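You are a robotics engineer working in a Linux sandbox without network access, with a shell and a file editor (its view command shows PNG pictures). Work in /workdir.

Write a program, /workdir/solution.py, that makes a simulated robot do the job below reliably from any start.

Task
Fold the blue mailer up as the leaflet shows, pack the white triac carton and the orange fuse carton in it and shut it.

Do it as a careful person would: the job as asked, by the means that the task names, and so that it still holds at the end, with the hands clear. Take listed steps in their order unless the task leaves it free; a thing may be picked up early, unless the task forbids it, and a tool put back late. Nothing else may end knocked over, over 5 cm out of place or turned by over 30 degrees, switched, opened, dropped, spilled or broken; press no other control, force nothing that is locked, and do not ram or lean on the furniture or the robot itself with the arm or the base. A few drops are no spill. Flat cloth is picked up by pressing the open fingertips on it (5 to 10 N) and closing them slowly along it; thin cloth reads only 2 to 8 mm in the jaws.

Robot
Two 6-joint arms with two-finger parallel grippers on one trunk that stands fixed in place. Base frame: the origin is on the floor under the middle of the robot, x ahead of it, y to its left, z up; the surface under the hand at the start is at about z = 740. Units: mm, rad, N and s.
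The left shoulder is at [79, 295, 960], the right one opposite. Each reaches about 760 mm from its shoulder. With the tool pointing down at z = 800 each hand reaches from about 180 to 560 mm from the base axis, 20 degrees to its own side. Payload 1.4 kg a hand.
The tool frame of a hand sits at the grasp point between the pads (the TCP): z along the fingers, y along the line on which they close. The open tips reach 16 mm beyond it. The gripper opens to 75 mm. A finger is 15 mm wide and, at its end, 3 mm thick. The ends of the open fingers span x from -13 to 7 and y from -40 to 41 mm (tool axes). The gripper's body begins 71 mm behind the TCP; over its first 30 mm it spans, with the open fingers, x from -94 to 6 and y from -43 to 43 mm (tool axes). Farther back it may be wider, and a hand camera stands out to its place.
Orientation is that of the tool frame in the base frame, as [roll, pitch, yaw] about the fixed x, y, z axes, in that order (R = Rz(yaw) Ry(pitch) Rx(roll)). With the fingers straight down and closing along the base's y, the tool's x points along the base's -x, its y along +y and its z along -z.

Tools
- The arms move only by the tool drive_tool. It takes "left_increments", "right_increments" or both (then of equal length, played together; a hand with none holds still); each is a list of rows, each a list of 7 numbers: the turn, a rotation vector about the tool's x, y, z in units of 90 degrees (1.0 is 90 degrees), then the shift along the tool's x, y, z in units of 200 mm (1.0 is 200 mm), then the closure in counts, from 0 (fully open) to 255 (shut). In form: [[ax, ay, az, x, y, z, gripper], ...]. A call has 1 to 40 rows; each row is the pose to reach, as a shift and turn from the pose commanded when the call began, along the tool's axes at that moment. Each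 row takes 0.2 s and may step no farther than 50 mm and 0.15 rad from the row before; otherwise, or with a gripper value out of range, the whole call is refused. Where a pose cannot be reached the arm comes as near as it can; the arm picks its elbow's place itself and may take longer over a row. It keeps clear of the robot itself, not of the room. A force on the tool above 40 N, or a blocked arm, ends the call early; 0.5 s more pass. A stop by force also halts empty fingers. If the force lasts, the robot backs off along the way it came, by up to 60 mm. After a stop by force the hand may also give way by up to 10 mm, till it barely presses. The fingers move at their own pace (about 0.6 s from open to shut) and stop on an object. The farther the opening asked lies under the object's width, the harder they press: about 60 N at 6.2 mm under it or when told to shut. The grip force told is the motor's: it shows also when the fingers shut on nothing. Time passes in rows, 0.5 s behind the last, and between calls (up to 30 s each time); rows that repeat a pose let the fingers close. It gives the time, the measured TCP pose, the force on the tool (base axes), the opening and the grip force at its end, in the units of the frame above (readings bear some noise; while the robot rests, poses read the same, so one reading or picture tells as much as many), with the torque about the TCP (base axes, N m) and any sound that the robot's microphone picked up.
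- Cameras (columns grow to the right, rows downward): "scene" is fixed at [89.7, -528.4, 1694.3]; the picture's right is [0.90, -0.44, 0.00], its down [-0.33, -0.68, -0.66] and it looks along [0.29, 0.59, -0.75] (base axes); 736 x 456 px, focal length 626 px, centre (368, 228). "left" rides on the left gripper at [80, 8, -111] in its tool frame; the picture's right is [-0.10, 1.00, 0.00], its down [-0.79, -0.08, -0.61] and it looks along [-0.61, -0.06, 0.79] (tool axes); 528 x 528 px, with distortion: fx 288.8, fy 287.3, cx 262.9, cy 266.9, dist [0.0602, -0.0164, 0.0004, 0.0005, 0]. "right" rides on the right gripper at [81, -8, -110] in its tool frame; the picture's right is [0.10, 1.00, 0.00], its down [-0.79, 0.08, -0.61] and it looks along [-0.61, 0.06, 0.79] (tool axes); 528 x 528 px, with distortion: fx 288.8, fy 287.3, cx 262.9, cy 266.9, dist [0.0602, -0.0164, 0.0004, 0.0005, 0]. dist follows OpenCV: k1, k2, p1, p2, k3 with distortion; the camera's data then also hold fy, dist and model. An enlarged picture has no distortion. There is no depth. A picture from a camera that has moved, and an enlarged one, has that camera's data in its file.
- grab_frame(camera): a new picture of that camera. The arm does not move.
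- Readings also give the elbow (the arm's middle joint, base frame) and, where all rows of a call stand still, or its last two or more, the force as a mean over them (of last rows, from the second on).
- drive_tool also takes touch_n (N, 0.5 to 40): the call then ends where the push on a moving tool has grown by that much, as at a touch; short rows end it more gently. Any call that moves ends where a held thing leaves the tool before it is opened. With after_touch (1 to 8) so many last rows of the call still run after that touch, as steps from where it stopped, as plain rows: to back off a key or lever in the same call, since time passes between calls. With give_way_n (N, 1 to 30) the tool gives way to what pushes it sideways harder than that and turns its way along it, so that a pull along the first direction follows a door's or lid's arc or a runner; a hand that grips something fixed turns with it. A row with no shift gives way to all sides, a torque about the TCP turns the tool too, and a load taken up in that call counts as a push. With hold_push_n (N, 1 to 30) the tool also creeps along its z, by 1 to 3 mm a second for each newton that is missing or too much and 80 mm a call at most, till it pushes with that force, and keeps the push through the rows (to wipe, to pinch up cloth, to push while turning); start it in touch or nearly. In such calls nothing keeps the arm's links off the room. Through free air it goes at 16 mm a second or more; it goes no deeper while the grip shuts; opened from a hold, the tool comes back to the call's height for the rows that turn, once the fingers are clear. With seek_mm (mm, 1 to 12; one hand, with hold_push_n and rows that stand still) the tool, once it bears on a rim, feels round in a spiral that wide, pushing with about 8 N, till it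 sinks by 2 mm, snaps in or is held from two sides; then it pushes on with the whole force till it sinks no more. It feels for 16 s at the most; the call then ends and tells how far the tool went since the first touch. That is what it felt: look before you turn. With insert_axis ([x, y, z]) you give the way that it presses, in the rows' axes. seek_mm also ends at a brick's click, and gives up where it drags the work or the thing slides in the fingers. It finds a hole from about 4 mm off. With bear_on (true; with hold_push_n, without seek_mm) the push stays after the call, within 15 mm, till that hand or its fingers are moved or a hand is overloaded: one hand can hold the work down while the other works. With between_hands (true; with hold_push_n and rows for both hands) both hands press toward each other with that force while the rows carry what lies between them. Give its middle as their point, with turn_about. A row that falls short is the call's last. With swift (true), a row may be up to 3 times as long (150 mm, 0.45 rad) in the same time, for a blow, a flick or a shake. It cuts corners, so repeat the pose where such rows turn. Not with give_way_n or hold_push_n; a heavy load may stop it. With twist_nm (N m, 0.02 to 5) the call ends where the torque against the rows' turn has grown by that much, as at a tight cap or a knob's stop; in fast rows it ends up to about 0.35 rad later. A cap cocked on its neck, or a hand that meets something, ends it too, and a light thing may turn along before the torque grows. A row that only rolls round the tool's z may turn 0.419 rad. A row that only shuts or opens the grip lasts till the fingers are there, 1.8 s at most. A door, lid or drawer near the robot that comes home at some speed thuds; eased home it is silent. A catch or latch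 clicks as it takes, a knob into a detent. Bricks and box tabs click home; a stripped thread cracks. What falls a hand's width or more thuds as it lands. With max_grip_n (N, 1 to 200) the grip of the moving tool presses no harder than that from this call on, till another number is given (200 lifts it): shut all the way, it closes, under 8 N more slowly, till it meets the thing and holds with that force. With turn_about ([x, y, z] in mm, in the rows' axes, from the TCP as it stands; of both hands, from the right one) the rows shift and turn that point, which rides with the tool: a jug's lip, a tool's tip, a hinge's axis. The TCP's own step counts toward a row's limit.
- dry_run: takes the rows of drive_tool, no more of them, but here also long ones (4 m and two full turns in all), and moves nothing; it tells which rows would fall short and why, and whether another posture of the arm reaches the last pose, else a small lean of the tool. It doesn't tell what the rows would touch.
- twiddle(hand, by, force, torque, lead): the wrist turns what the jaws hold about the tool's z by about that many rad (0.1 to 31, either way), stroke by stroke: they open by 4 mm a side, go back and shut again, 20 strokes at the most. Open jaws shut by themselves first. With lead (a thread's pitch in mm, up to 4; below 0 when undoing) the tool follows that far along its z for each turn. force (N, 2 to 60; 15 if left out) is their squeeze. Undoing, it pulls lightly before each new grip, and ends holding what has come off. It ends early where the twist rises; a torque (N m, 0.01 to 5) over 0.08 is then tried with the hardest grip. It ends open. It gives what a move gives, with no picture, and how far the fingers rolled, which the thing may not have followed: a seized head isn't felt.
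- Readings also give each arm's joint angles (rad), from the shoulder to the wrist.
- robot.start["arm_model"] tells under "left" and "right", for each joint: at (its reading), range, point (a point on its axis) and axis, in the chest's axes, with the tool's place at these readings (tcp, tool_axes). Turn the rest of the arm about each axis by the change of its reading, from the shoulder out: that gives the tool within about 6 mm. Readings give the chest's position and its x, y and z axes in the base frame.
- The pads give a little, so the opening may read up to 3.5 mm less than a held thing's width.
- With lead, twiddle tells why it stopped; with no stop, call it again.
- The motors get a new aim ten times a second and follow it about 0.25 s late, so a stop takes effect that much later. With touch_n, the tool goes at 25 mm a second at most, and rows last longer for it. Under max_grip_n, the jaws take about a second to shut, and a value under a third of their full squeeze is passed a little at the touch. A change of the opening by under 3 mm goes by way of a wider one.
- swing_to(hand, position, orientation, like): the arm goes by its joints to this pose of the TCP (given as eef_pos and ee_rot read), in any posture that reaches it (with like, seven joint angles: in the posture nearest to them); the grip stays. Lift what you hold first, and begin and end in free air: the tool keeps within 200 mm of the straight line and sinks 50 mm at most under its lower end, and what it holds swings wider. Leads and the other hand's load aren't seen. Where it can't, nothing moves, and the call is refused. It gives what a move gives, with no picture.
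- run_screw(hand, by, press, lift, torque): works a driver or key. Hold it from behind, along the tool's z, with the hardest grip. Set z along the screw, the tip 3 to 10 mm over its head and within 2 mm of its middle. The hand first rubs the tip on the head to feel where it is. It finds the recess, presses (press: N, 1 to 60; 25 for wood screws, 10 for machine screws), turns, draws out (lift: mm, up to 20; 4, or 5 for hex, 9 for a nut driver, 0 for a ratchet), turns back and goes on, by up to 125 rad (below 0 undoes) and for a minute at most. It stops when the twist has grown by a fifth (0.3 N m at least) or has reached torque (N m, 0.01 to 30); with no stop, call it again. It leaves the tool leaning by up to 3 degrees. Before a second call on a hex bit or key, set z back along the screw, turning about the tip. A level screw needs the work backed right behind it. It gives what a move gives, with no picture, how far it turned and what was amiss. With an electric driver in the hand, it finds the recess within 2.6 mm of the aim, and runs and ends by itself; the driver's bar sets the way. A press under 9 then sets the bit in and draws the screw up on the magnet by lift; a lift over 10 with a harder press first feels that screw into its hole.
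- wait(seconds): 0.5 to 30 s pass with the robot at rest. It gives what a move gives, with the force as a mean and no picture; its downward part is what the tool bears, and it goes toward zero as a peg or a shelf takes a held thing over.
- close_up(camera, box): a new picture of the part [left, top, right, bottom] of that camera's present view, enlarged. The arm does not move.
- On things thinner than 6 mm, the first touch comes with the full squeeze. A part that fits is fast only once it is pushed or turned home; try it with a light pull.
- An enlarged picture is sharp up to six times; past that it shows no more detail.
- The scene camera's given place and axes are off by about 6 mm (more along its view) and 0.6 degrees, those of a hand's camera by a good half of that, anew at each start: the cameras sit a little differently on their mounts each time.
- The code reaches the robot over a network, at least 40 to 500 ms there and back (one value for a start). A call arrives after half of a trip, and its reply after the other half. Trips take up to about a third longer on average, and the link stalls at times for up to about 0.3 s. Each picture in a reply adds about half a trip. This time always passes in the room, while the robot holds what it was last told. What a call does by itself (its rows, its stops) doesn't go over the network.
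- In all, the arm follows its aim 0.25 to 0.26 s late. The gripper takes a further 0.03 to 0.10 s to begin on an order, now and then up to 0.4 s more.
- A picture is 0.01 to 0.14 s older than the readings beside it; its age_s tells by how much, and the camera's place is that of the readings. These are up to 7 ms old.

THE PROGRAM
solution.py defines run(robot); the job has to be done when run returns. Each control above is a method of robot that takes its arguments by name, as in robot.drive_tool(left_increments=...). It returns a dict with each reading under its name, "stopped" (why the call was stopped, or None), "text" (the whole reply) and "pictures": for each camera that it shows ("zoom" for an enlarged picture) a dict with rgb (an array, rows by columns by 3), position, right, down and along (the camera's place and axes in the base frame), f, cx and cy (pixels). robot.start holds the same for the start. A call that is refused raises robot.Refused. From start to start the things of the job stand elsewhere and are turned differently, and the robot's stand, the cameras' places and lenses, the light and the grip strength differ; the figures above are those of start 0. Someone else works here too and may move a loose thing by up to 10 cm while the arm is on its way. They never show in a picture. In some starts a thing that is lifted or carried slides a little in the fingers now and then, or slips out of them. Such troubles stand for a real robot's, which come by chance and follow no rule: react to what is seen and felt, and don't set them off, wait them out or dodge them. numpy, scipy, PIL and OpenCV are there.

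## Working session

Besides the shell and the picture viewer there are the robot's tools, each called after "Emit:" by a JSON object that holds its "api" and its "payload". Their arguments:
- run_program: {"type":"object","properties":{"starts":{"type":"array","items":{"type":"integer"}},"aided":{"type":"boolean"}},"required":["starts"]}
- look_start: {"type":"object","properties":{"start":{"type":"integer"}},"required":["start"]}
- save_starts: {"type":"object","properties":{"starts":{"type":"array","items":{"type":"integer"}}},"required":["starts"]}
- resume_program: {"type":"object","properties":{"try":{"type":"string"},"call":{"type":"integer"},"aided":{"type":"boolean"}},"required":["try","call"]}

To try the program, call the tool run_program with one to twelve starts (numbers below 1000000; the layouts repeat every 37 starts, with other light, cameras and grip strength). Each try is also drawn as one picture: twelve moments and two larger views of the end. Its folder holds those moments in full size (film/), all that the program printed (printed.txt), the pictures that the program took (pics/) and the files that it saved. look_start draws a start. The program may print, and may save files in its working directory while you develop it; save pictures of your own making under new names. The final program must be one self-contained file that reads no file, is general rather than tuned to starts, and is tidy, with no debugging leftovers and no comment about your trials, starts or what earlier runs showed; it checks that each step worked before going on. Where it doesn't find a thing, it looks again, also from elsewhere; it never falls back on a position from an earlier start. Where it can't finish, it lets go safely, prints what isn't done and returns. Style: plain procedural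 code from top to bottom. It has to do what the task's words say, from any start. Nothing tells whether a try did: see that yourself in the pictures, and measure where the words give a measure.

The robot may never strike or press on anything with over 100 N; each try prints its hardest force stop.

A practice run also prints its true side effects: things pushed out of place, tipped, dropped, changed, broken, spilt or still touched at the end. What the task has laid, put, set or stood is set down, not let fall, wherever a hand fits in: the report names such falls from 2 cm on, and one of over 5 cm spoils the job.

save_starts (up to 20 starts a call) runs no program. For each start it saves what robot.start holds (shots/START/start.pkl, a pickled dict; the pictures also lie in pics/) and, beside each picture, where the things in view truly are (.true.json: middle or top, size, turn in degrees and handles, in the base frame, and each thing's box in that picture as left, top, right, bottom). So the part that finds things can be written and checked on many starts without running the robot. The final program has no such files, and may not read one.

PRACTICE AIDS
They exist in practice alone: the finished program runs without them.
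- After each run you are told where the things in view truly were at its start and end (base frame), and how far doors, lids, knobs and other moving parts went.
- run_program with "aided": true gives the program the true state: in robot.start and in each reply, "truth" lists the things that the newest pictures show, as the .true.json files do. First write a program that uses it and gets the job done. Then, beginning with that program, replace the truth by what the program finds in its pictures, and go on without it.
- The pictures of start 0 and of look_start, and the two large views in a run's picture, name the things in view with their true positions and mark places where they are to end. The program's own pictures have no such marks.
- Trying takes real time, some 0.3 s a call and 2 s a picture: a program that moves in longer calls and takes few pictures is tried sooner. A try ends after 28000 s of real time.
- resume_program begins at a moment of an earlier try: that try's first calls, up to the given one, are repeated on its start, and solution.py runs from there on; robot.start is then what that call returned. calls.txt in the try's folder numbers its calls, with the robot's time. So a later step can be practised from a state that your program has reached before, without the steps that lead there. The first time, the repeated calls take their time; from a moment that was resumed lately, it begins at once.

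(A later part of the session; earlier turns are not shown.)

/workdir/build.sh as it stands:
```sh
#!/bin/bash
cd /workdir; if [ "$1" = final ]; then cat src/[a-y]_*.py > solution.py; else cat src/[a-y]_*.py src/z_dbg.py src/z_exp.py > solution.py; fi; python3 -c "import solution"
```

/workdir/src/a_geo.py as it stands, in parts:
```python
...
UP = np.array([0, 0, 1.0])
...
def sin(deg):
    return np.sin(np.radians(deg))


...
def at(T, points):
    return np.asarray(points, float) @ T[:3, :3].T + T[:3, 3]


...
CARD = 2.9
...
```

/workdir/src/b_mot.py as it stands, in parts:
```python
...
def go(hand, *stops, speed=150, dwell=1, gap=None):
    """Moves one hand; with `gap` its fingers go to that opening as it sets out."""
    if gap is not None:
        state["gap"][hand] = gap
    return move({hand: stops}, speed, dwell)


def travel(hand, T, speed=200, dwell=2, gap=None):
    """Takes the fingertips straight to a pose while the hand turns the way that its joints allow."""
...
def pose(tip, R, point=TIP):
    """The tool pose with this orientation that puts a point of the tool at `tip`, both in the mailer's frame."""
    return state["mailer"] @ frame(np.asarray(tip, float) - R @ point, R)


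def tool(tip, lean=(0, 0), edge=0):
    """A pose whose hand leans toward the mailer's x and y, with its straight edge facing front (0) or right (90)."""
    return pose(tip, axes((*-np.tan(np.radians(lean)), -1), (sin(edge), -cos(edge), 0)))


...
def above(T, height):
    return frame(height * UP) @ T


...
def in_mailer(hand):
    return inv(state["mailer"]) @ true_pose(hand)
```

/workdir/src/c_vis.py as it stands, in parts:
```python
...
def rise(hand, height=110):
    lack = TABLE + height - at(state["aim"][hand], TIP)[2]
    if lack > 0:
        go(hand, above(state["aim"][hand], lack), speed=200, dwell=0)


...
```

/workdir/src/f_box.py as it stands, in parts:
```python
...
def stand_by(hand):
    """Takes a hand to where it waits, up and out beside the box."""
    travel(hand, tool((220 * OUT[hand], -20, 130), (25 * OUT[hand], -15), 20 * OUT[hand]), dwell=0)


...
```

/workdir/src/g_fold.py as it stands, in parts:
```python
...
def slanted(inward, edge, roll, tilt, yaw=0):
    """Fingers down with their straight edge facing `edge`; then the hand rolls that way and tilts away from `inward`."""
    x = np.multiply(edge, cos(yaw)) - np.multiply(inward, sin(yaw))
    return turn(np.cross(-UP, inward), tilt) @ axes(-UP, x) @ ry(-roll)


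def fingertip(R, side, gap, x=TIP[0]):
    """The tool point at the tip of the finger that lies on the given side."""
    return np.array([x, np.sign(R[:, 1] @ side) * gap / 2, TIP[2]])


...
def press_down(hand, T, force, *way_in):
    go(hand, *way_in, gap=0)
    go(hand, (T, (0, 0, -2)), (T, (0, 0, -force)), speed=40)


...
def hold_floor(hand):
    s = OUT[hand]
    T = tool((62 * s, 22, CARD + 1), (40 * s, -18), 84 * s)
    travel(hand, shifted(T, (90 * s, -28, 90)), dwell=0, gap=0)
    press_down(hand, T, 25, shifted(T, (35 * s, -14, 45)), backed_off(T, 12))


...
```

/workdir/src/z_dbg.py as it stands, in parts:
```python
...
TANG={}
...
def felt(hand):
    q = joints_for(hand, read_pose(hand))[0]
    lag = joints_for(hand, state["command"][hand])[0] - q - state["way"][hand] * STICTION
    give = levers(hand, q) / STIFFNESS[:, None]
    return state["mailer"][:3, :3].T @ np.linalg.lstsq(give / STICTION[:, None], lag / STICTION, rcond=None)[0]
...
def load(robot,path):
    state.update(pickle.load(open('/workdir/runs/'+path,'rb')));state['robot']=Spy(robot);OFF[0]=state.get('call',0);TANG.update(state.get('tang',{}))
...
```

Emit:
{"api": "run_program", "payload": {"starts": [0,8,11,17], "aided": true}}

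```text
start 0: the program crashed; ended at 360 s after 194 calls; force stops 0; side effects: order box back is still touched; picture: runs/046_start0/film.png
truly, at the start (base frame, mm): blue mailer middle [379.0, 131.0, 741.0], turned -107.0 degrees; blue mailer inside top [383.0, 130.0, 743.0], turned -107.0 degrees; orange fuse carton middle [470.0, -114.0, 749.0], turned -42.0 degrees; blue mailer left front ear middle [331.0, 266.0, 741.0], turned to -0.0 degrees (shut 90.0, open 0.0); cartridge fuse middle [369.0, -580.0, 751.0], turned -90.0 degrees; blue mailer front wall middle [296.0, 157.0, 741.0], turned to 0.0 degrees (shut 90.0, open 0.0); cartridge fuse middle [413.0, -580.0, 751.0], turned -90.0 degrees; fuse rest middle [390.0, -580.0, 745.0], turned -90.0 degrees; scrap tray middle [335.0, -405.0, 751.0], turned -90.0 degrees; blue mailer left outer wall middle [415.0, 250.0, 741.0], turned to -0.0 degrees (shut 90.0, open 0.0); blue mailer left wall top middle [425.0, 282.0, 741.0], turned to 0.0 degrees (shut 90.0, open 0.0); ring choke middle [365.0, -650.0, 746.0], turned -90.0 degrees; blue mailer left inner wall middle [435.0, 314.0, 741.0], turned to 0.0 degrees (shut 90.0, open 0.0); blue mailer left back ear middle [495.0, 216.0, 741.0], turned to 0.0 degrees (shut 90.0, open 0.0); ring choke middle [425.0, -650.0, 746.0], turned -90.0 degrees; blue mailer back wall middle [462.0, 106.0, 741.0], turned to -0.0 degrees (shut 90.0, open 0.0)
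truly, at the end (base frame, mm): blue mailer middle [395.0, 122.0, 742.0], turned -90.0 degrees; white triac carton middle [546.0, -182.0, 749.0], turned 14.0 degrees; blue mailer inside top [399.0, 122.0, 743.0], turned -90.0 degrees; orange fuse carton middle [508.0, -113.0, 749.0], turned 23.0 degrees; blue mailer back wall middle [483.0, 122.0, 741.0], turned to 0.4 degrees (shut 90.0, open 0.0); blue mailer left back ear middle [481.0, 237.0, 742.0], turned to 0.1 degrees (shut 90.0, open 0.0); blue mailer lid middle [568.0, 122.0, 741.0], turned to 0.1 degrees (shut 90.0, open 0.0); blue mailer left lid wing middle [568.0, 227.0, 742.0], turned to 0.2 degrees (shut 90.0, open 0.0); blue mailer left outer wall middle [395.0, 246.0, 742.0], turned to 0.4 degrees (shut 90.0, open 0.0); blue mailer left wall top middle [395.0, 280.0, 742.0], turned to 0.2 degrees (shut 90.0, open 0.0); blue mailer right outer wall middle [395.0, -2.0, 742.0], turned to 0.0 degrees (shut 90.0, open 0.0); blue mailer right front ear middle [310.0, 7.0, 743.0], turned to 0.0 degrees (shut 90.0, open 0.0); blue mailer right wall top middle [395.0, -36.0, 742.0], turned to 0.4 degrees (shut 90.0, open 0.0); blue mailer left inner wall middle [395.0, 313.0, 743.0], turned to -0.0 degrees (shut 90.0, open 0.0); blue mailer right back ear middle [481.0, 7.0, 742.0], turned to 0.1 degrees (shut 90.0, open 0.0); blue mailer front wall middle [309.0, 122.0, 743.0], turned to 0.5 degrees (shut 90.0, open 0.0)
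truly, parts that move: blue mailer left front ear turns from 90 (shut) to 0 (open) degrees: -0 at the start, -0 to -0 on the way, 0 at the end; blue mailer front wall turns from 90 (shut) to 0 (open) degrees: 0 at the start, 0 to 0.5 on the way, 0.5 at the end; blue mailer left outer wall turns from 90 (shut) to 0 (open) degrees: -0 at the start, -0 to 0.4 on the way, 0.4 at the end; blue mailer left wall top turns from 90 (shut) to 0 (open) degrees: 0 at the start, 0 to 0.2 on the way, 0.2 at the end; blue mailer left inner wall turns from 90 (shut) to 0 (open) degrees: 0 at the start, 0 to 0 on the way, -0 at the end; blue mailer left back ear turns from 90 (shut) to 0 (open) degrees: 0 at the start, 0 to 0.1 on the way, 0.1 at the end; blue mailer back wall turns from 90 (shut) to 0 (open) degrees: -0 at the start, -0 to 2.3 on the way, 0.4 at the end; blue mailer right outer wall turns from 90 (shut) to 0 (open) degrees: -0 at the start, -0 to -0 on the way, 0 at the end
, 0] back=0
scoop:1188 #191 r [ 68 -72  33] off [1 5 2] F [ 0 -1  1] g59.9 
fold_front:1215 #192 r [ 66  12 137] off [0 9 4] F [ 1 -1  1] g59.9 
fold_front:1216 #193 r [ 63  -7 130] off [ 1  1 -2] F [0 0 0] g0.0 
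back=0 flap=-0 front=0 LbackE=0 LfrontE=0 Linner=-0 Louter=0 Ltop=0 Lwing=0 lid=0 RbackE=0 RfrontE=0 Rinner=-0 Router=0 Rtop=0 Rwing=0 
                                                                                                                                                                                                                                                                                                                                                                                                                                                                                                                                                                                                                                                                                                                                                                                                                                                                                                                                                                                                                                                                                                                                                                                                                                                                                                                                                                                                                                                                                                                                                            
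Traceback (most recent call last):
  File "solution.py", line 1686, in run
    fold_box();save('box');pack();save('packed');close_box()
    ~~~~~~~~^^
  File "solution.py", line 1392, in fold_box
    require(fold_front(), "the front wall is not folded")
    ~~~~~~~^^^^^^^^^^^^^^^^^^^^^^^^^^^^^^^^^^^^^^^^^^^^^^
  File "solution.py", line 1095, in require
    raise RuntimeError(complaint)
RuntimeError: the front wall is not folded

start 8: the program crashed; ended at 497 s after 219 calls; force stops 1, the hardest at 40 N; side effects: order box back is still touched; picture: runs/046_start8/film.png
truly, at the start (base frame, mm): blue mailer middle [296.0, 40.0, 741.0], turned -97.0 degrees; white triac carton middle [394.0, -252.0, 749.0], turned -95.0 degrees; blue mailer inside top [300.0, 40.0, 743.0], turned -97.0 degrees; orange fuse carton middle [291.0, -244.0, 749.0], turned 77.0 degrees; blue mailer right inner wall middle [273.0, -150.0, 741.0], turned to 0.0 degrees (shut 90.0, open 0.0); blue mailer right wall top middle [277.0, -117.0, 741.0], turned to 0.0 degrees (shut 90.0, open 0.0); blue mailer right outer wall middle [281.0, -83.0, 741.0], turned to -0.0 degrees (shut 90.0, open 0.0); blue mailer right back ear middle [367.0, -84.0, 741.0], turned to 0.0 degrees (shut 90.0, open 0.0); scorched processor middle [285.0, -325.0, 757.0], turned -90.0 degrees; blue mailer right front ear middle [197.0, -63.0, 741.0], turned to -0.0 degrees (shut 90.0, open 0.0); chip stand middle [285.0, -325.0, 747.0], turned -90.0 degrees; blue mailer left inner wall middle [320.0, 230.0, 741.0], turned to 0.0 degrees (shut 90.0, open 0.0); blue mailer right lid wing middle [455.0, -85.0, 741.0], turned to 0.0 degrees (shut 90.0, open 0.0); red thumb nut middle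 [453.0, -370.0, 790.0], turned -90.0 degrees; blue mailer left wall top middle [316.0, 197.0, 741.0], turned to 0.0 degrees (shut 90.0, open 0.0); blue mailer back wall middle [383.0, 29.0, 741.0], turned to -0.0 degrees (shut 90.0, open 0.0)
truly, at the end (base frame, mm): blue mailer middle [377.0, 117.0, 742.0], turned -91.0 degrees; white triac carton middle [394.0, -252.0, 749.0], turned -95.0 degrees; blue mailer inside top [381.0, 116.0, 743.0], turned -91.0 degrees; orange fuse carton middle [291.0, -244.0, 749.0], turned 77.0 degrees; blue mailer back wall middle [464.0, 116.0, 741.0], turned to 0.1 degrees (shut 90.0, open 0.0); blue mailer left back ear middle [463.0, 231.0, 742.0], turned to 0.1 degrees (shut 90.0, open 0.0); blue mailer left lid wing middle [551.0, 219.0, 742.0], turned to 0.2 degrees (shut 90.0, open 0.0); blue mailer lid middle [549.0, 115.0, 742.0], turned to 0.1 degrees (shut 90.0, open 0.0); blue mailer left outer wall middle [378.0, 241.0, 742.0], turned to 0.3 degrees (shut 90.0, open 0.0); blue mailer left wall top middle [378.0, 274.0, 742.0], turned to 0.4 degrees (shut 90.0, open 0.0); blue mailer right outer wall middle [375.0, -7.0, 742.0], turned to 0.0 degrees (shut 90.0, open 0.0); blue mailer right front ear middle [290.0, 3.0, 742.0], turned to 0.1 degrees (shut 90.0, open 0.0); blue mailer right wall top middle [375.0, -41.0, 742.0], turned to 1.1 degrees (shut 90.0, open 0.0); blue mailer left inner wall middle [379.0, 308.0, 742.0], turned to -0.0 degrees (shut 90.0, open 0.0); blue mailer right back ear middle [461.0, 1.0, 742.0], turned to 0.1 degrees (shut 90.0, open 0.0); blue mailer front wall middle [290.0, 117.0, 742.0], turned to 0.2 degrees (shut 90.0, open 0.0)
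truly, parts that move: blue mailer right inner wall turns from 90 (shut) to 0 (open) degrees: 0 at the start, 0 to 0 on the way, -0 at the end; blue mailer right wall top turns from 90 (shut) to 0 (open) degrees: 0 at the start, 0 to 1.3 on the way, 1.1 at the end; blue mailer right outer wall turns from 90 (shut) to 0 (open) degrees: -0 at the start, -0.1 to 0.1 on the way, 0 at the end; blue mailer right back ear turns from 90 (shut) to 0 (open) degrees: 0 at the start, 0 to 0.1 on the way, 0.1 at the end; blue mailer right front ear turns from 90 (shut) to 0 (open) degrees: -0 at the start, -0 to 0.1 on the way, 0.1 at the end; blue mailer left inner wall turns from 90 (shut) to 0 (open) degrees: 0 at the start, 0 to 0 on the way, -0 at the end; blue mailer right lid wing turns from 90 (shut) to 0 (open) degrees: 0 at the start, 0 to 0.1 on the way, 0.1 at the end; blue mailer left wall top turns from 90 (shut) to 0 (open) degrees: 0 at the start, 0 to 0.4 on the way, 0.4 at the end
 -2  2] g59.5 
scoop:1188 #216 r [ 70 -75  31] off [ 3  3 -1] F [0 0 1] g59.5 
fold_front:1215 #217 r [ 67  10 136] off [2 7 3] F [1 0 1] g59.5 
fold_front:1216 #218 r [ 64  -9 128] off [ 2 -1 -5] F [1 0 0] g0.0 
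back=0 flap=-0 front=0 LbackE=0 LfrontE=0 Linner=-0 Louter=0 Ltop=0 Lwing=0 lid=0 RbackE=0 RfrontE=0 Rinner=-0 Router=0 Rtop=1 Rwing=0 
                                                                                                                                                                                                                                                                                                                                                                                                                                                                                                                                                                                                                                                                                                                                                                                                                                                                                                                                                                                                                                                                                                                                                                                                                                                                                                                                                                                                                                                                                                                                                            
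Traceback (most recent call last):
  File "solution.py", line 1686, in run
    fold_box();save('box');pack();save('packed');close_box()
    ~~~~~~~~^^
  File "solution.py", line 1392, in fold_box
    require(fold_front(), "the front wall is not folded")
    ~~~~~~~^^^^^^^^^^^^^^^^^^^^^^^^^^^^^^^^^^^^^^^^^^^^^^
  File "solution.py", line 1095, in require
    raise RuntimeError(complaint)
RuntimeError: the front wall is not folded

start 11: the program crashed; ended at 653 s after 335 calls; force stops 0; side effects: none; picture: runs/046_start11/film.png
truly, at the start (base frame, mm): blue mailer middle [490.0, 36.0, 741.0], turned -123.0 degrees; white triac carton middle [525.0, -308.0, 749.0], turned 157.0 degrees; blue mailer inside top [494.0, 34.0, 743.0], turned -123.0 degrees; orange fuse carton middle [621.0, -211.0, 749.0], turned -34.0 degrees; scrap tray middle [435.0, -555.0, 751.0], turned -90.0 degrees; scorched processor middle [435.0, -375.0, 757.0], turned -90.0 degrees; chip stand middle [435.0, -375.0, 747.0], turned -90.0 degrees; blue mailer left front ear middle [480.0, 179.0, 741.0], turned to -0.0 degrees (shut 90.0, open 0.0); cartridge fuse middle [469.0, -730.0, 751.0], turned -90.0 degrees; blue mailer left inner wall middle [593.0, 197.0, 741.0], turned to 0.0 degrees (shut 90.0, open 0.0); red thumb nut middle [603.0, -520.0, 790.0], turned -90.0 degrees; fuse rest middle [490.0, -730.0, 745.0], turned -90.0 degrees; blue mailer left wall top middle [575.0, 169.0, 741.0], turned to 0.0 degrees (shut 90.0, open 0.0); red thumb nut middle [603.0, -420.0, 790.0], turned -90.0 degrees; finned cooler middle [603.0, -470.0, 780.0], turned -90.0 degrees; cartridge fuse middle [513.0, -730.0, 751.0], turned -90.0 degrees
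truly, at the end (base frame, mm): blue mailer middle [416.0, 107.0, 742.0], turned -92.0 degrees; white triac carton middle [525.0, -308.0, 749.0], turned 157.0 degrees; blue mailer inside top [420.0, 107.0, 743.0], turned -92.0 degrees; orange fuse carton middle [619.0, -229.0, 749.0], turned 6.0 degrees; scorched processor middle [435.0, -375.0, 757.0], turned -90.0 degrees; chip stand middle [435.0, -375.0, 747.0], turned -90.0 degrees; blue mailer left inner wall middle [423.0, 298.0, 742.0], turned to 0.1 degrees (shut 90.0, open 0.0); blue mailer left front ear middle [335.0, 225.0, 742.0], turned to 0.4 degrees (shut 90.0, open 0.0); blue mailer left wall top middle [422.0, 265.0, 742.0], turned to 0.7 degrees (shut 90.0, open 0.0); scrap tray middle [435.0, -555.0, 751.0], turned -90.0 degrees; blue mailer left outer wall middle [421.0, 231.0, 741.0], turned to -0.0 degrees (shut 90.0, open 0.0); blue mailer front wall middle [329.0, 110.0, 742.0], turned to 0.1 degrees (shut 90.0, open 0.0); blue mailer left back ear middle [506.0, 218.0, 742.0], turned to 0.1 degrees (shut 90.0, open 0.0); red thumb nut middle [603.0, -420.0, 790.0], turned -90.0 degrees; finned cooler middle [603.0, -470.0, 780.0], turned -90.0 degrees; red thumb nut middle [603.0, -520.0, 790.0], turned -90.0 degrees
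truly, parts that move: blue mailer left front ear turns from 90 (shut) to 0 (open) degrees: -0 at the start, -0 to 0.4 on the way, 0.4 at the end; blue mailer left inner wall turns from 90 (shut) to 0 (open) degrees: 0 at the start, 0 to 0.1 on the way, 0.1 at the end; blue mailer left wall top turns from 90 (shut) to 0 (open) degrees: 0 at the start, 0 to 0.7 on the way, 0.7 at the end; blue mailer right inner wall turns from 90 (shut) to 0 (open) degrees: 0 at the start, 0 to 0 on the way, -0 at the end; blue mailer right wall top turns from 90 (shut) to 0 (open) degrees: 0 at the start, 0 to 0.4 on the way, 0.4 at the end; blue mailer front wall turns from 90 (shut) to 0 (open) degrees: 0 at the start, 0 to 0.1 on the way, 0.1 at the end; blue mailer left outer wall turns from 90 (shut) to 0 (open) degrees: -0 at the start, -0 to -0 on the way, -0 at the end; blue mailer right front ear turns from 90 (shut) to 0 (open) degrees: -0 at the start, -0 to 0.1 on the way, 0 at the end
741, -102, 0]
press_along:1056 #69 l [-112 -166    4] off [-4  2  0] F [ 0  0 -4] g0.0 r [ 80 -36   5] off [ 2 14  1] F [ 0 -3 -3] g0.0 
       blue[440, 98, 742, -102, 0]
press_along:1056 #125 l [-115  -42    5] off [-2  6  1] F [ 0 -1 -3] g0.0 r [116   3   5] off [5 1 1] F [-1  0 -6] g0.0 blue[431, 102, 741, -98, 0]
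press_along:1056 #126 l [-113  -57    5] off [-1  4  1] F [ 0 -1 -3] g0.0 r [114   2   5] off [5 6 1] F [-1 -1 -5] g0.0 blue[428, 104, 741, -96, 0]
press_along:1056 #127 l [-114  -56    5] off [-2  3  1] F [ 0  0 -4] g0.0 r [114   1   5] off [ 5 11  1] F [-1 -1 -4] g0.0 
press_along:1056 #128 l [-113  -56    5] off [-1  1  1] F [ 0  0 -4] g0.0 r [113  -2   5] off [ 4 13  1] F [-1 -2 -4] g0.0 
press_along:1056 #183 l [-115  -17    5] off [-1  8  1] F [-1 -2 -1] g0.0 r [118   4   5] off [ 3 -2  1] F [-1  0 -5] g0.0 blue[425, 105, 741, -95, 0]
press_along:1056 #184 l [-115  -30    5] off [-2  8  1] F [ 0 -3 -1] g0.0 r [117   3   5] off [3 3 1] F [-1  0 -5] g0.0 blue[423, 105, 741, -95, 0]
press_along:1056 #185 l [-115  -31    5] off [-2  8  1] F [ 0 -2 -2] g0.0 r [117   3   5] off [2 7 1] F [-1 -1 -4] g0.0 
press_along:1056 #186 l [-115  -32    5] off [-2  6  1] F [ 0 -2 -2] g0.0 r [117   2   5] off [2 9 1] F [ 0 -2 -3] g0.0 
press_along:1056 #187 l [-115  -32    5] off [-3  5  1] F [ 0 -1 -3] g0.0 r [117   0   5] off [ 2 10  1] F [ 0 -2 -3] g0.0 
       blue[421, 105, 742, -95, 0]
press_along:1056 #243 l [-116   -9    5] off [-2  6  1] F [ 0 -2 -3] g0.0 r [116   6   5] off [ 1 -2  1] F [-1  0 -5] g0.0 blue[419, 106, 741, -94, 0]
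press_along:1056 #244 l [-115  -21    5] off [-2  6  1] F [ 0 -2 -2] g0.0 r [115   6   5] off [-1  0  1] F [ 0  0 -4] g0.0 
press_along:1056 #299 l [-116   -2    5] off [-2  7  1] F [ 0 -1 -3] g0.0 r [118   3   5] off [ 2 -5  1] F [-1  1 -6] g0.0 blue[417, 106, 741, -93, 0]
press_along:1056 #300 l [-115  -13    5] off [-2  8  1] F [ 0 -2 -1] g0.0 r [118   3   5] off [ 1 -3  1] F [ 0  1 -5] g0.0 
Traceback (most recent call last):
  File "solution.py", line 1682, in run
    lay_out();mark_offset()
    ~~~~~~~^^
  File "solution.py", line 1089, in lay_out
    raise RuntimeError("the flat mailer could not be brought to its working place")
RuntimeError: the flat mailer could not be brought to its working place

start 17: the program ran to its end; ended at 944 s after 476 calls; force stops 0; side effects: none; picture: runs/046_start17/film.png
truly, at the start (base frame, mm): blue mailer middle [445.0, 59.0, 741.0], turned -83.0 degrees; white triac carton middle [737.0, -190.0, 749.0], turned -68.0 degrees; blue mailer inside top [449.0, 59.0, 743.0], turned -83.0 degrees; orange fuse carton middle [563.0, -239.0, 749.0], turned 164.0 degrees; blue mailer left front ear middle [346.0, 162.0, 741.0], turned to -0.0 degrees (shut 90.0, open 0.0); blue mailer front wall middle [359.0, 48.0, 741.0], turned to -0.0 degrees (shut 90.0, open 0.0); scrap tray middle [435.0, -505.0, 751.0], turned -90.0 degrees; blue mailer left outer wall middle [430.0, 182.0, 741.0], turned to -0.0 degrees (shut 90.0, open 0.0); blue mailer left wall top middle [425.0, 215.0, 741.0], turned to 0.0 degrees (shut 90.0, open 0.0); blue mailer left inner wall middle [421.0, 248.0, 741.0], turned to 0.0 degrees (shut 90.0, open 0.0); cartridge fuse middle [469.0, -680.0, 751.0], turned -90.0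 degrees; blue mailer right front ear middle [375.0, -66.0, 741.0], turned to -0.0 degrees (shut 90.0, open 0.0); blue mailer left back ear middle [516.0, 184.0, 741.0], turned to 0.0 degrees (shut 90.0, open 0.0); fuse rest middle [490.0, -680.0, 745.0], turned -90.0 degrees; blue mailer back wall middle [532.0, 70.0, 741.0], turned to -0.0 degrees (shut 90.0, open 0.0); cartridge fuse middle [513.0, -680.0, 751.0], turned -90.0 degrees
truly, at the end (base frame, mm): blue mailer middle [397.0, 0.0, 741.0], turned -80.0 degrees; white triac carton middle [577.0, -159.0, 749.0], turned 16.0 degrees; blue mailer inside top [401.0, 0.0, 743.0], turned -80.0 degrees; orange fuse carton middle [401.0, -31.0, 752.0], turned -171.0 degrees; blue mailer right wall top middle [421.0, -134.0, 788.0], turned to 54.3 degrees (shut 90.0, open 0.0); blue mailer left wall top middle [373.0, 138.0, 784.0], turned to 55.9 degrees (shut 90.0, open 0.0); blue mailer left inner wall middle [378.0, 110.0, 799.0], turned to 61.9 degrees (shut 90.0, open 0.0); blue mailer right inner wall middle [416.0, -105.0, 799.0], turned to 65.6 degrees (shut 90.0, open 0.0); blue mailer right lid wing middle [453.0, -74.0, 859.0], turned to 90.5 degrees (shut 90.0, open 0.0); blue mailer left lid wing middle [425.0, 87.0, 859.0], turned to 92.0 degrees (shut 90.0, open 0.0); scorched processor middle [435.0, -325.0, 757.0], turned -90.0 degrees; blue mailer right outer wall middle [417.0, -114.0, 763.0], turned to 44.8 degrees (shut 90.0, open 0.0); blue mailer left outer wall middle [377.0, 115.0, 761.0], turned to 39.3 degrees (shut 90.0, open 0.0); chip stand middle [435.0, -325.0, 747.0], turned -90.0 degrees; blue mailer right front ear middle [380.0, -95.0, 772.0], turned to 88.0 degrees (shut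 90.0, open 0.0); blue mailer left front ear middle [349.0, 83.0, 772.0], turned to 87.9 degrees (shut 90.0, open 0.0)
truly, parts that move: blue mailer left front ear turns from 90 (shut) to 0 (open) degrees: -0 at the start, -27.9 to 157 on the way, 87.9 at the end; blue mailer front wall turns from 90 (shut) to 0 (open) degrees: -0 at the start, -0.6 to 146.7 on the way, 87.4 at the end; blue mailer left outer wall turns from 90 (shut) to 0 (open) degrees: -0 at the start, -0 to 90.4 on the way, 39.3 at the end; blue mailer left wall top turns from 90 (shut) to 0 (open) degrees: 0 at the start, 0 to 98.9 on the way, 55.9 at the end; blue mailer left inner wall turns from 90 (shut) to 0 (open) degrees: 0 at the start, -0.1 to 111.8 on the way, 61.9 at the end; blue mailer right front ear turns from 90 (shut) to 0 (open) degrees: -0 at the start, -21.6 to 155.9 on the way, 88 at the end; blue mailer left back ear turns from 90 (shut) to 0 (open) degrees: 0 at the start, -27.8 to 144 on the way, 81.2 at the end; blue mailer back wall turns from 90 (shut) to 0 (open) degrees: -0 at the start, -0 to 92.4 on the way, 86.5 at the end
E=95
shut_lid:1578 #462 l [-37 -70  62] off [-13 -11 -13] F [0 0 0] g59.7 LbackE=84 RbackE=96
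shut_lid:1578 #463 l [-40 -71  46] off [-16 -11 -16] F [ 1  0 -1] g59.7 
shut_lid:1578 #464 l [-60 -84  29] off [-36 -24 -33] F [-1  0  1] g59.7 LbackE=81 Linner=65 Louter=39 Ltop=57
shut_lid:1580 #466 l [-26 -60  71] off [-2  0  1] F [ 1  0 -1] g59.7 Linner=62
shut_lid:1581 #467 l [-25 -60 129] off [-1  0 -1] F [0 0 0] g59.7 
draw_back:1172 #468 r [169 -12 123] off [-1 -2 -1] F [1 0 1] g0.0 RbackE=83 RfrontE=88
stand_by:1100 #469 r [219 -19 129] off [-1  1 -1] F [0 0 0] g0.0 
view_box:1111 #470 l [-113  -29  189] off [0 1 1] F [0 0 0] g74.9 
stand_by:1100 #472 l [-220  -20  129] off [ 0  0 -1] F [0 0 0] g74.9 
view_box:1111 #473 r [112 -30 190] off [-1  0  1] F [ 0  0 -1] g74.9 
stand_by:1100 #475 r [219 -20 128] off [-1  0 -2] F [0 0 1] g74.9 
back=86 flap=67 front=87 LbackE=81 LfrontE=88 Linner=62 Louter=39 Ltop=56 Lwing=92 lid=-1 RbackE=83 RfrontE=88 Rinner=66 Router=45 Rtop=54 Rwing=90
```

```bash
cd /workdir && for s in 0 8 17; do echo == $s; grep -A16 "SAVED laid" runs/046_start$s/printed.txt | cut -c1-130 | tail -n +2 | head -12; done; grep -n NOTE runs/046_start8/printed.txt | cut -c1-250; grep -B1 "SAVED laid" runs/046_start{0,8,17}/printed.txt | cut -c1-330
```

```text
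== 0
fold_front:1212 #183 l [-46  90  74] off [-1  0  1] F [0 0 0] g0.0 
press_down:1166 #184 l [-44  91  14] off [ 1  1 -2] F [0 0 1] g0.0 
press_down:1167 #185 l [-48  83  -1] off [-3 -7 -5] F [  0   0 -23] g0.0 
scoop:1183 #186 r [  72 -109   65] off [2 0 0] F [0 0 0] g59.9 
scoop:1184 #187 r [  72 -102   14] off [ 2 -1  1] F [0 0 0] g59.9 
scoop:1185 #188 r [ 72 -87   6] off [2 1 1] F [ 0  3 -1] g60.1 
scoop:1186 #189 r [ 72 -86  14] off [ 1  2 -2] F [0 3 1] g60.1 blue[395, 122, 744, -90, 2] back=2
scoop:1187 #190 r [ 67 -75  39] off [ 0 14 11] F [0 0 0] g59.9 blue[395, 122, 742, -90, 0] back=0
scoop:1188 #191 r [ 68 -72  33] off [1 5 2] F [ 0 -1  1] g59.9 
fold_front:1215 #192 r [ 66  12 137] off [0 9 4] F [ 1 -1  1] g59.9 
fold_front:1216 #193 r [ 63  -7 130] off [ 1  1 -2] F [0 0 0] g0.0 
back=0 flap=-0 front=0 LbackE=0 LfrontE=0 Linner=-0 Louter=0 Ltop=0 Lwing=0 lid=0 RbackE=0 RfrontE=0 Rinner=-0 Router=0 Rtop=0 Rwi
== 8
fold_front:1212 #208 l [-48  87  72] off [-3 -3 -1] F [1 0 1] g0.0 
press_down:1166 #209 l [-48  88  15] off [-3 -2 -1] F [1 0 1] g0.0 
press_down:1167 #210 l [-51  81  -1] off [-6 -9 -4] F [  0   0 -23] g0.0 
scoop:1183 #211 r [  75 -111   60] off [ 5 -2 -5] F [ 2 -1  4] g59.5 
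scoop:1184 #212 r [  74 -103   12] off [ 3 -2 -1] F [0 0 2] g59.5 
scoop:1185 #213 r [ 74 -87   6] off [3 1 0] F [ 0  3 -1] g59.8 
scoop:1186 #214 r [ 74 -86  11] off [ 3  2 -6] F [0 3 2] g59.8 blue[377, 117, 743, -91, 1]
scoop:1187 #215 r [ 71 -76  35] off [ 4 14  7] F [ 1 -2  2] g59.5 
scoop:1188 #216 r [ 70 -75  31] off [ 3  3 -1] F [0 0 1] g59.5 
fold_front:1215 #217 r [ 67  10 136] off [2 7 3] F [1 0 1] g59.5 
fold_front:1216 #218 r [ 64  -9 128] off [ 2 -1 -5] F [1 0 0] g0.0 
back=0 flap=-0 front=0 LbackE=0 LfrontE=0 Linner=-0 Louter=0 Ltop=0 Lwing=0 lid=0 RbackE=0 RfrontE=0 Rinner=-0 Router=0 Rtop=1 Rwi
== 17
fold_front:1212 #179 l [-46  89  75] off [-1 -1  1] F [ 0  0 -1] g0.0 
press_down:1166 #180 l [-44  90  17] off [1 0 1] F [0 0 0] g0.0 
press_down:1167 #181 l [-47  82   0] off [-2 -8 -4] F [  0   0 -24] g0.0 
scoop:1183 #182 r [  70 -109   66] off [0 0 0] F [ 0  0 -1] g60.1 
scoop:1184 #183 r [  72 -102   14] off [ 1 -1  0] F [0 0 1] g60.1 
scoop:1185 #184 r [ 74 -86   3] off [ 3  2 -2] F [0 3 0] g60.4 
scoop:1186 #185 r [ 74 -86  13] off [ 3  2 -3] F [0 3 1] g60.1 blue[408, 123, 745, -88, 3] back=3
scoop:1187 #186 r [ 69 -85  29] off [2 4 1] F [0 2 1] g60.1 blue[408, 123, 746, -88, 5] back=5
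scoop:1188 #187 r [ 68 -86  25] off [ 1 -8 -6] F [1 2 1] g60.1 
fold_front:1215 #188 r [ 61  -4 132] off [-4 -7 -1] F [2 1 1] g60.1 blue[431, 123, 787, -88, 52] back=52 front=5 Louter=3
fold_front:1216 #189 r [ 61 -10 129] off [-1 -2 -3] F [1 0 1] g2.3 blue[436, 123, 790, -87, 60] back=59 front=10
fold_front:1219 #190 r [ 61 -58  76] off [-1  0 -2] F [ 3 -1 -1] g2.3 blue[413, 122, 765, -88, 24] back=24 front=44 Router=2
2:   NOTE #49 ['stopped in row 8 (right hand): the force on the tool passed its limit at 40 N (the readings are from after the stop); the commanded pose is now the me']
runs/046_start0/printed.txt-(np.int64(246), np.int64(428)) [391.4 123.8 -89.8] [array([ 375.3,  132.8, -106.8]), array([ 375.3,  132.9, -106.9]), array([390.5, 124.8, -92.5]), array([390.3, 124.7, -92.5]), array([391.4, 123.8, -89.8])] 4.129074058679723 cpu 24.594243675
runs/046_start0/printed.txt:SAVED laid call 182 t 331.4
--
runs/046_start8/printed.txt-(np.int64(198), np.int64(332)) [374.1 117.3 -90.4] [array([294.1,  40.8, -96.9]), array([294.4,  40.3, -96.8]), array([364.6, 107.6, -91. ]), array([364.4, 107.7, -91. ]), array([373.5, 116.6, -90.6]), array([373.8, 116.7, -90.5]), array([374.1, 117.3, -90.4])] 7.018123732445669 cpu 36.718476287
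runs/046_start8/printed.txt:SAVED laid call 207 t 463.1
--
runs/046_start17/printed.txt-(np.int64(348), np.int64(332)) [406.5 124.1 -88. ] [array([444.2,  59.7, -82.6]), array([443.9,  59.8, -82.7]), array([412.3, 116.9, -86.9]), array([412.3, 117. , -86.9]), array([406.5, 124.1, -88. ])] 4.2158925617988094 cpu 27.332381306000002
runs/046_start17/printed.txt:SAVED laid call 178 t 345.2
```

```bash
cd /workdir && cat > src/z_exp.py <<'E'
def run(robot):
    load(robot,'046_start0/state_laid.pkl');VERBOSE[0]=False
    T = tool((-45, 90, CARD + 1), (-30, 0), -75)
    travel("left", above(T, 70), dwell=0, gap=0)
    press_down("left", T, 25, above(T, 12))
    inward,edge,spot,hand=np.array([0,1,0.]),(1,0,0),(62,-117.6),'right'
    def stop(ahead, height, roll, tilt, push=0, down=0, yaw=6):
        R = slanted(inward, edge, roll, tilt, yaw)
        return pose((*spot, height) + ahead * inward, R, fingertip(R, -inward, 60, -4)), push * inward - down * UP
    def step(*a,speed=40,**k):
        go(hand,stop(*a,**k),speed=speed);T=in_mailer(hand);R=T[:3,:3]
        P=at(T,fingertip(R,-inward,60,-4));Q=at(T,fingertip(R,-inward,60,7))
        print(a,'P',P[1:]-(-117.6,0),'Q',Q[1:]-(-117.6,0),'edge %.1f'%(174*sin(TANG['back'])+61*sin(TANG['front'])),'F',felt(hand))
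    for N,down,lift in ((3.5,1.5,11),(5,3,9)):
        travel(hand, stop(-20, 60, 27, 15)[0], dwell=0, gap=60);go(hand, stop(-12, 8, -3, 10))
        step(-10,0,-3,10,0,down,speed=20);step(-3,0,-3,10,1.5,down,speed=20);step(1,0,-3,10,N,down,speed=20)
        step(1,lift/2,-3,10,N);step(1,lift,-3,10,N)
        for r in (7,17,27): step(1,lift+1,r,10+(r+3)/5,N)
        for t in (22,28,35): step(2,lift+2,27,t,N,0,(35-t)/3)
        step(14,16,27,35,1,0,0)
        go(hand,stop(-20,16,27,35,0,0,0),speed=60)
E
./build.sh
```

```text
(no output)
```

Emit:
{"api": "resume_program", "payload": {"try": "046_start0", "call": 182, "aided": true}}

```text
start 0: the program ran to its end; ended at 382 s after 33 calls; force stops 0; side effects: order box back is still touched; picture: runs/047_start0/film.png
truly, at the start (base frame, mm): blue mailer middle [379.0, 131.0, 741.0], turned -107.0 degrees; blue mailer inside top [383.0, 130.0, 743.0], turned -107.0 degrees; orange fuse carton middle [470.0, -114.0, 749.0], turned -42.0 degrees; blue mailer left front ear middle [331.0, 266.0, 741.0], turned to -0.0 degrees (shut 90.0, open 0.0); cartridge fuse middle [369.0, -580.0, 751.0], turned -90.0 degrees; blue mailer front wall middle [296.0, 157.0, 741.0], turned to 0.0 degrees (shut 90.0, open 0.0); cartridge fuse middle [413.0, -580.0, 751.0], turned -90.0 degrees; fuse rest middle [390.0, -580.0, 745.0], turned -90.0 degrees; scrap tray middle [335.0, -405.0, 751.0], turned -90.0 degrees; blue mailer left outer wall middle [415.0, 250.0, 741.0], turned to -0.0 degrees (shut 90.0, open 0.0); blue mailer left wall top middle [425.0, 282.0, 741.0], turned to 0.0 degrees (shut 90.0, open 0.0); ring choke middle [365.0, -650.0, 746.0], turned -90.0 degrees; blue mailer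 left inner wall middle [435.0, 314.0, 741.0], turned to 0.0 degrees (shut 90.0, open 0.0); blue mailer left back ear middle [495.0, 216.0, 741.0], turned to 0.0 degrees (shut 90.0, open 0.0); ring choke middle [425.0, -650.0, 746.0], turned -90.0 degrees; blue mailer back wall middle [462.0, 106.0, 741.0], turned to -0.0 degrees (shut 90.0, open 0.0)
truly, at the end (base frame, mm): blue mailer middle [396.0, 122.0, 742.0], turned -90.0 degrees; white triac carton middle [546.0, -182.0, 749.0], turned 14.0 degrees; blue mailer inside top [400.0, 122.0, 743.0], turned -90.0 degrees; orange fuse carton middle [508.0, -113.0, 749.0], turned 23.0 degrees; blue mailer back wall middle [483.0, 122.0, 741.0], turned to 0.0 degrees (shut 90.0, open 0.0); blue mailer left back ear middle [481.0, 237.0, 742.0], turned to 0.2 degrees (shut 90.0, open 0.0); blue mailer right front ear middle [311.0, 6.0, 742.0], turned to 0.0 degrees (shut 90.0, open 0.0); blue mailer front wall middle [309.0, 121.0, 742.0], turned to 1.2 degrees (shut 90.0, open 0.0); blue mailer lid middle [568.0, 122.0, 741.0], turned to 0.1 degrees (shut 90.0, open 0.0); blue mailer left lid wing middle [568.0, 227.0, 742.0], turned to 0.2 degrees (shut 90.0, open 0.0); blue mailer left outer wall middle [395.0, 246.0, 742.0], turned to 0.7 degrees (shut 90.0, open 0.0); blue mailer right outer wall middle [396.0, -2.0, 742.0], turned to 0.3 degrees (shut 90.0, open 0.0); blue mailer left wall top middle [395.0, 280.0, 742.0], turned to 0.2 degrees (shut 90.0, open 0.0); blue mailer right wall top middle [396.0, -36.0, 742.0], turned to 0.4 degrees (shut 90.0, open 0.0); blue mailer left inner wall middle [395.0, 313.0, 743.0], turned to -0.0 degrees (shut 90.0, open 0.0); blue mailer right back ear middle [482.0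, 7.0, 742.0], turned to 0.1 degrees (shut 90.0, open 0.0)
truly, parts that move: blue mailer left front ear turns from 90 (shut) to 0 (open) degrees: -0 at the start, -0 to -0 on the way, 0 at the end; blue mailer front wall turns from 90 (shut) to 0 (open) degrees: 0 at the start, 0 to 1.2 on the way, 1.2 at the end; blue mailer left outer wall turns from 90 (shut) to 0 (open) degrees: -0 at the start, -0 to 0.7 on the way, 0.7 at the end; blue mailer left wall top turns from 90 (shut) to 0 (open) degrees: 0 at the start, 0 to 0.2 on the way, 0.2 at the end; blue mailer left inner wall turns from 90 (shut) to 0 (open) degrees: 0 at the start, 0 to 0 on the way, -0 at the end; blue mailer left back ear turns from 90 (shut) to 0 (open) degrees: 0 at the start, 0 to 0.2 on the way, 0.2 at the end; blue mailer back wall turns from 90 (shut) to 0 (open) degrees: -0 at the start, -0 to 4.2 on the way, 0 at the end; blue mailer right outer wall turns from 90 (shut) to 0 (open) degrees: -0 at the start, -0 to 0.3 on the way, 0.3 at the end
       blue[395, 122, 742, -90, 0] orange[508, -113, 749, 23, 0] white[546, -182, 749, 14, 0]
(-10, 0, -3, 10, 0, 1.5) P [-11.    0.5] Q [-12.3   0.9] edge 0.0 F [ 0.2 -0.  -1.1]
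(-3, 0, -3, 10, 1.5, 1.5) P [0.5 0.8] Q [-0.7  1.2] edge 0.0 F [-0.2  0.7 -0.9]
(1, 0, -3, 10, 3.5, 1.5) P [2.3 0.6] Q [1.1 1. ] edge 0.0 F [-0.1  3.  -1.2]
(1, 5.5, -3, 10, 3.5) P [2.6 1.9] Q [1.4 2.3] edge 0.6 F [-0.1  2.6  1.5]
       blue[395, 122, 744, -90, 2] back=2
(1, 11, -3, 10, 3.5) P [2.7 8.5] Q [1.5 8.9] edge 7.3 F [0.  2.6 1.3]
(1, 12, 7, 12.0, 3.5) P [2.9 9.5] Q [2.1 8. ] edge 8.4 F [0.1 2.6 1.7]
       blue[395, 122, 742, -90, 0] back=0
(1, 12, 17, 14.0, 3.5) P [21.2 16.7] Q [20.9 13.1] edge 1.1 F [ 0.4 -0.5  1.7]
(1, 12, 27, 16.0, 3.5) P [21.6 19. ] Q [22.  13.7] edge 1.0 F [ 0.4 -0.4  1.3]
(2, 13, 27, 22, 3.5, 0, 4.333333333333333) P [20.  20.5] Q [21.2 15.5] edge 1.0 F [-0.1  0.1 -0. ]
(2, 13, 27, 28, 3.5, 0, 2.3333333333333335) P [18.7 21. ] Q [20.6 16.4] edge 1.0 F [-0.3  0.4 -0. ]
(2, 13, 27, 35, 3.5, 0, 0.0) P [17.5 21.9] Q [20.2 17.8] edge 1.0 F [0.  0.1 0.1]
(14, 16, 27, 35, 1, 0, 0) P [18.8 17.9] Q [21.6 13.8] edge 1.0 F [-0.1  0.  -0.6]
(-10, 0, -3, 10, 0, 3) P [-9.1  0.5] Q [-10.3   0.9] edge 0.7 F [-0.2  0.  -3. ]
(-3, 0, -3, 10, 1.5, 3) P [-5.8  0.7] Q [-7.   1.1] edge 0.7 F [ 0.   1.8 -3.2]
(1, 0, -3, 10, 5, 3) P [2.7 0.5] Q [1.5 0.8] edge 0.7 F [-0.1  4.4 -2.3]
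(1, 4.5, -3, 10, 5) P [3.4 3.5] Q [2.2 3.9] edge 2.9 F [-0.2  4.4  0.7]
       blue[395, 122, 744, -90, 2] back=2
(1, 9, -3, 10, 5) P [3.4 7.4] Q [2.2 7.8] edge 7.1 F [-0.1  4.2  1.4]
(1, 10, 7, 12.0, 5) P [4.  8.6] Q [3.1 7.1] edge 8.6 F [-0.4  4.4  0.5]
(1, 10, 17, 14.0, 5) P [4.4 8.3] Q [4.1 5. ] edge 9.2 F [-0.2  4.3  0.9]
(1, 10, 27, 16.0, 5) P [4.9 8. ] Q [5.3 3. ] edge 9.3 F [0.6 3.6 2. ]
       blue[396, 122, 745, -90, 4] back=4
(2, 11, 27, 22, 5, 0, 4.333333333333333) P [ 6.4 11.2] Q [7.5 6.3] edge 12.5 F [0.2 3.8 1.4]
(2, 11, 27, 28, 5, 0, 2.3333333333333335) P [ 6.6 11.9] Q [8.5 7.3] edge 13.2 F [-0.1  3.8  0.7]
(2, 11, 27, 35, 5, 0, 0.0) P [ 7.  11.9] Q [9.7 7.9] edge 13.9 F [-0.4  3.8  1. ]
(14, 16, 27, 35, 1, 0, 0) P [ 6.2 10.3] Q [9.  6.2] edge 13.3 F [-0.   2.4  0.6]
       blue[396, 122, 742, -90, 0] back=0
```

```bash
cd /workdir && cat > src/z_exp.py <<'E'
def trial(hand,spot,inward,edge,height,N=3.5,yaw=10,t0=8):
    inward=np.array(inward,float);print('--',hand,spot,N,yaw,t0)
    def stop(ahead, height, roll, tilt, push=0, down=0, yaw=yaw):
        R = slanted(inward, edge, roll, tilt, yaw)
        return pose((*spot, height) + ahead * inward, R, fingertip(R, -inward, 60, 7)), push * inward - down * UP
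    def step(*a,speed=40,**k):
        go(hand,stop(*a,**k),speed=speed);T=in_mailer(hand);R=T[:3,:3]
        P=at(T,fingertip(R,-inward,60,-4))-(*spot,0);Q=at(T,fingertip(R,-inward,60,7))-(*spot,0)
        print(a[2:4],'P %.1f %.1f Q %.1f %.1f edge %.1f F %.1f %.1f'%(P@inward,P[2],Q@inward,Q[2],height(),felt(hand)@inward,felt(hand)[2]))
    travel(hand, stop(-20, 55, 27, 15)[0], dwell=0, gap=60);go(hand, stop(-14, 8, -3, t0))
    go(hand,stop(-12,0,-3,t0,0,2),stop(-5,0,-3,t0,1.5,2),speed=20);step(-1,0,-3,t0,N,2,speed=20)
    for r in (7,17,30): step(-1,0,r,t0,N,1.5)
    step(1,0,30,22,N,1);step(3,0,27,35,N,1,0)
    step(10,7,27,35,2,0,0);step(17,12,27,35,1,0,0)
    go(hand,stop(-20,12,27,35,0,0,0),speed=60);rise(hand)
def run(robot):
    load(robot,'046_start0/state_laid.pkl');VERBOSE[0]=False;global changes
    _c=changes;changes=lambda r:(_c(r),'')[1]
    T = tool((-45, 90, CARD + 1), (-30, 0), -75)
    travel("left", above(T, 70), dwell=0, gap=0)
    press_down("left", T, 25, above(T, 12))
    trial('right',(62,-117.6),(0,1,0),(1,0,0),lambda:174*sin(TANG['back'])+61*sin(TANG['front']))
    def side(h): return lambda:127*sin(TANG[h+' outer'])+66*sin(TANG[h+' top'])+59*sin(TANG[h+' inner'])
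    trial('right',(220.2,0),(-1,0,0),(0,-1,0),side('right'))
    rise('left');stand_by('left');hold_floor('right')
    trial('left',(-220.2,0),(1,0,0),(0,-1,0),side('left'))
E
./build.sh
```

```text
(no output)
```

Emit:
{"api": "resume_program", "payload": {"try": "046_start0", "call": 182, "aided": true}}

```text
start 0: the program ran to its end; ended at 415 s after 47 calls; force stops 0; side effects: order box is still touched; picture: runs/048_start0/film.png
truly, at the start (base frame, mm): blue mailer middle [379.0, 131.0, 741.0], turned -107.0 degrees; blue mailer inside top [383.0, 130.0, 743.0], turned -107.0 degrees; orange fuse carton middle [470.0, -114.0, 749.0], turned -42.0 degrees; blue mailer left front ear middle [331.0, 266.0, 741.0], turned to -0.0 degrees (shut 90.0, open 0.0); cartridge fuse middle [369.0, -580.0, 751.0], turned -90.0 degrees; blue mailer front wall middle [296.0, 157.0, 741.0], turned to 0.0 degrees (shut 90.0, open 0.0); cartridge fuse middle [413.0, -580.0, 751.0], turned -90.0 degrees; fuse rest middle [390.0, -580.0, 745.0], turned -90.0 degrees; scrap tray middle [335.0, -405.0, 751.0], turned -90.0 degrees; blue mailer left outer wall middle [415.0, 250.0, 741.0], turned to -0.0 degrees (shut 90.0, open 0.0); blue mailer left wall top middle [425.0, 282.0, 741.0], turned to 0.0 degrees (shut 90.0, open 0.0); ring choke middle [365.0, -650.0, 746.0], turned -90.0 degrees; blue mailer left inner wall middle [435.0, 314.0, 741.0], turned to 0.0 degrees (shut 90.0, open 0.0); blue mailer left back ear middle [495.0, 216.0, 741.0], turned to 0.0 degrees (shut 90.0, open 0.0); ring choke middle [425.0, -650.0, 746.0], turned -90.0 degrees; blue mailer back wall middle [462.0, 106.0, 741.0], turned to -0.0 degrees (shut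 90.0, open 0.0)
truly, at the end (base frame, mm): blue mailer middle [394.0, 127.0, 741.0], turned -89.0 degrees; white triac carton middle [546.0, -182.0, 749.0], turned 14.0 degrees; blue mailer inside top [398.0, 127.0, 743.0], turned -89.0 degrees; orange fuse carton middle [508.0, -113.0, 749.0], turned 23.0 degrees; blue mailer right outer wall middle [396.0, 3.0, 742.0], turned to 0.1 degrees (shut 90.0, open 0.0); blue mailer right back ear middle [482.0, 13.0, 742.0], turned to 0.1 degrees (shut 90.0, open 0.0); blue mailer right wall top middle [397.0, -31.0, 742.0], turned to 1.0 degrees (shut 90.0, open 0.0); blue mailer back wall middle [481.0, 128.0, 741.0], turned to 0.0 degrees (shut 90.0, open 0.0); blue mailer right front ear middle [311.0, 10.0, 742.0], turned to 0.0 degrees (shut 90.0, open 0.0); blue mailer right inner wall middle [398.0, -64.0, 743.0], turned to 1.1 degrees (shut 90.0, open 0.0); blue mailer left inner wall middle [391.0, 318.0, 743.0], turned to 1.1 degrees (shut 90.0, open 0.0); blue mailer front wall middle [307.0, 125.0, 742.0], turned to 0.8 degrees (shut 90.0, open 0.0); blue mailer left wall top middle [391.0, 285.0, 742.0], turned to 1.0 degrees (shut 90.0, open 0.0); blue mailer left outer wall middle [392.0, 251.0, 742.0], turned to 0.3 degrees (shut 90.0, open 0.0); blue mailer right lid wing middle [569.0, 25.0, 742.0], turned to 0.1 degrees (shut 90.0, open 0.0); blue mailer lid middle [567.0, 130.0, 742.0], turned to -0.0 degrees (shut 90.0, open 0.0)
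truly, parts that move: blue mailer left front ear turns from 90 (shut) to 0 (open) degrees: -0 at the start, -0 to -0 on the way, 0 at the end; blue mailer front wall turns from 90 (shut) to 0 (open) degrees: 0 at the start, 0 to 0.9 on the way, 0.8 at the end; blue mailer left outer wall turns from 90 (shut) to 0 (open) degrees: -0 at the start, -0 to 6.7 on the way, 0.3 at the end; blue mailer left wall top turns from 90 (shut) to 0 (open) degrees: 0 at the start, 0 to 4.6 on the way, 1 at the end; blue mailer left inner wall turns from 90 (shut) to 0 (open) degrees: 0 at the start, 0 to 4.1 on the way, 1.1 at the end; blue mailer left back ear turns from 90 (shut) to 0 (open) degrees: 0 at the start, 0 to 0.2 on the way, 0.2 at the end; blue mailer back wall turns from 90 (shut) to 0 (open) degrees: -0 at the start, -0 to 1.7 on the way, 0 at the end; blue mailer lid turns from 90 (shut) to 0 (open) degrees: 0 at the start, 0 to 0.1 on the way, -0 at the end
-- right (62, -117.6) 3.5 10 8
(-3, 8) P 2.2 0.4 Q 0.3 0.7 edge 0.0 F 3.2 -2.3
(7, 8) P 2.4 2.0 Q 0.7 0.4 edge 1.8 F 3.5 -1.2
(17, 8) P 2.5 3.9 Q 1.1 0.5 edge 3.9 F 3.5 -1.9
(30, 8) P 3.0 5.9 Q 2.2 0.2 edge 2.9 F 2.9 -0.9
(30, 22) P 3.3 7.1 Q 3.8 1.4 edge 2.6 F 2.7 -0.4
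(27, 35) P 1.2 6.2 Q 4.0 2.0 edge 2.9 F 2.5 0.0
(27, 35) P 0.9 7.8 Q 3.7 3.6 edge 4.2 F 2.8 0.6
(27, 35) P 1.2 8.5 Q 4.1 4.4 edge 5.4 F 2.9 0.6
-- right (220.2, 0) 3.5 10 8
(-3, 8) P 1.2 0.7 Q -0.8 1.1 edge 0.7 F 3.7 -3.6
(7, 8) P 1.1 2.0 Q -0.5 0.5 edge 2.5 F 3.5 -2.8
(17, 8) P 1.4 4.0 Q 0.1 0.6 edge 4.9 F 3.6 -2.6
(30, 8) P 2.1 6.2 Q 1.2 0.5 edge 7.9 F 3.2 -1.3
(30, 22) P 3.2 7.1 Q 3.7 1.4 edge 8.6 F 3.2 -1.1
(27, 35) P 4.2 6.0 Q 7.1 1.9 edge 8.5 F 2.7 -1.3
(27, 35) P 5.6 8.9 Q 8.5 4.9 edge 13.7 F 2.2 -0.2
(27, 35) P 7.3 11.8 Q 10.2 7.7 edge 18.3 F 1.7 0.9
   NOTE #216 ['stopped in row 8 (right hand): the arm was blocked (hand on something outside); the commanded pose is now the measured one']
-- left (-220.2, 0) 3.5 10 8
(-3, 8) P -4.3 0.7 Q -6.2 1.0 edge 0.2 F 4.4 -2.4
(7, 8) P -3.2 2.2 Q -4.8 0.7 edge 2.2 F 4.3 -2.4
(17, 8) P -2.9 4.0 Q -4.3 0.6 edge 4.2 F 4.5 -2.7
(30, 8) P -2.7 6.1 Q -3.6 0.5 edge 7.0 F 4.2 -1.8
(30, 22) P -2.2 6.3 Q -1.7 0.6 edge 7.6 F 4.4 -1.6
(27, 35) P -1.1 5.6 Q 1.7 1.5 edge 7.6 F 4.3 -2.3
(27, 35) P 4.2 8.6 Q 7.1 4.6 edge 17.5 F 2.9 -0.1
(27, 35) P 6.1 14.1 Q 9.0 10.0 edge 24.3 F 3.2 -0.7
```

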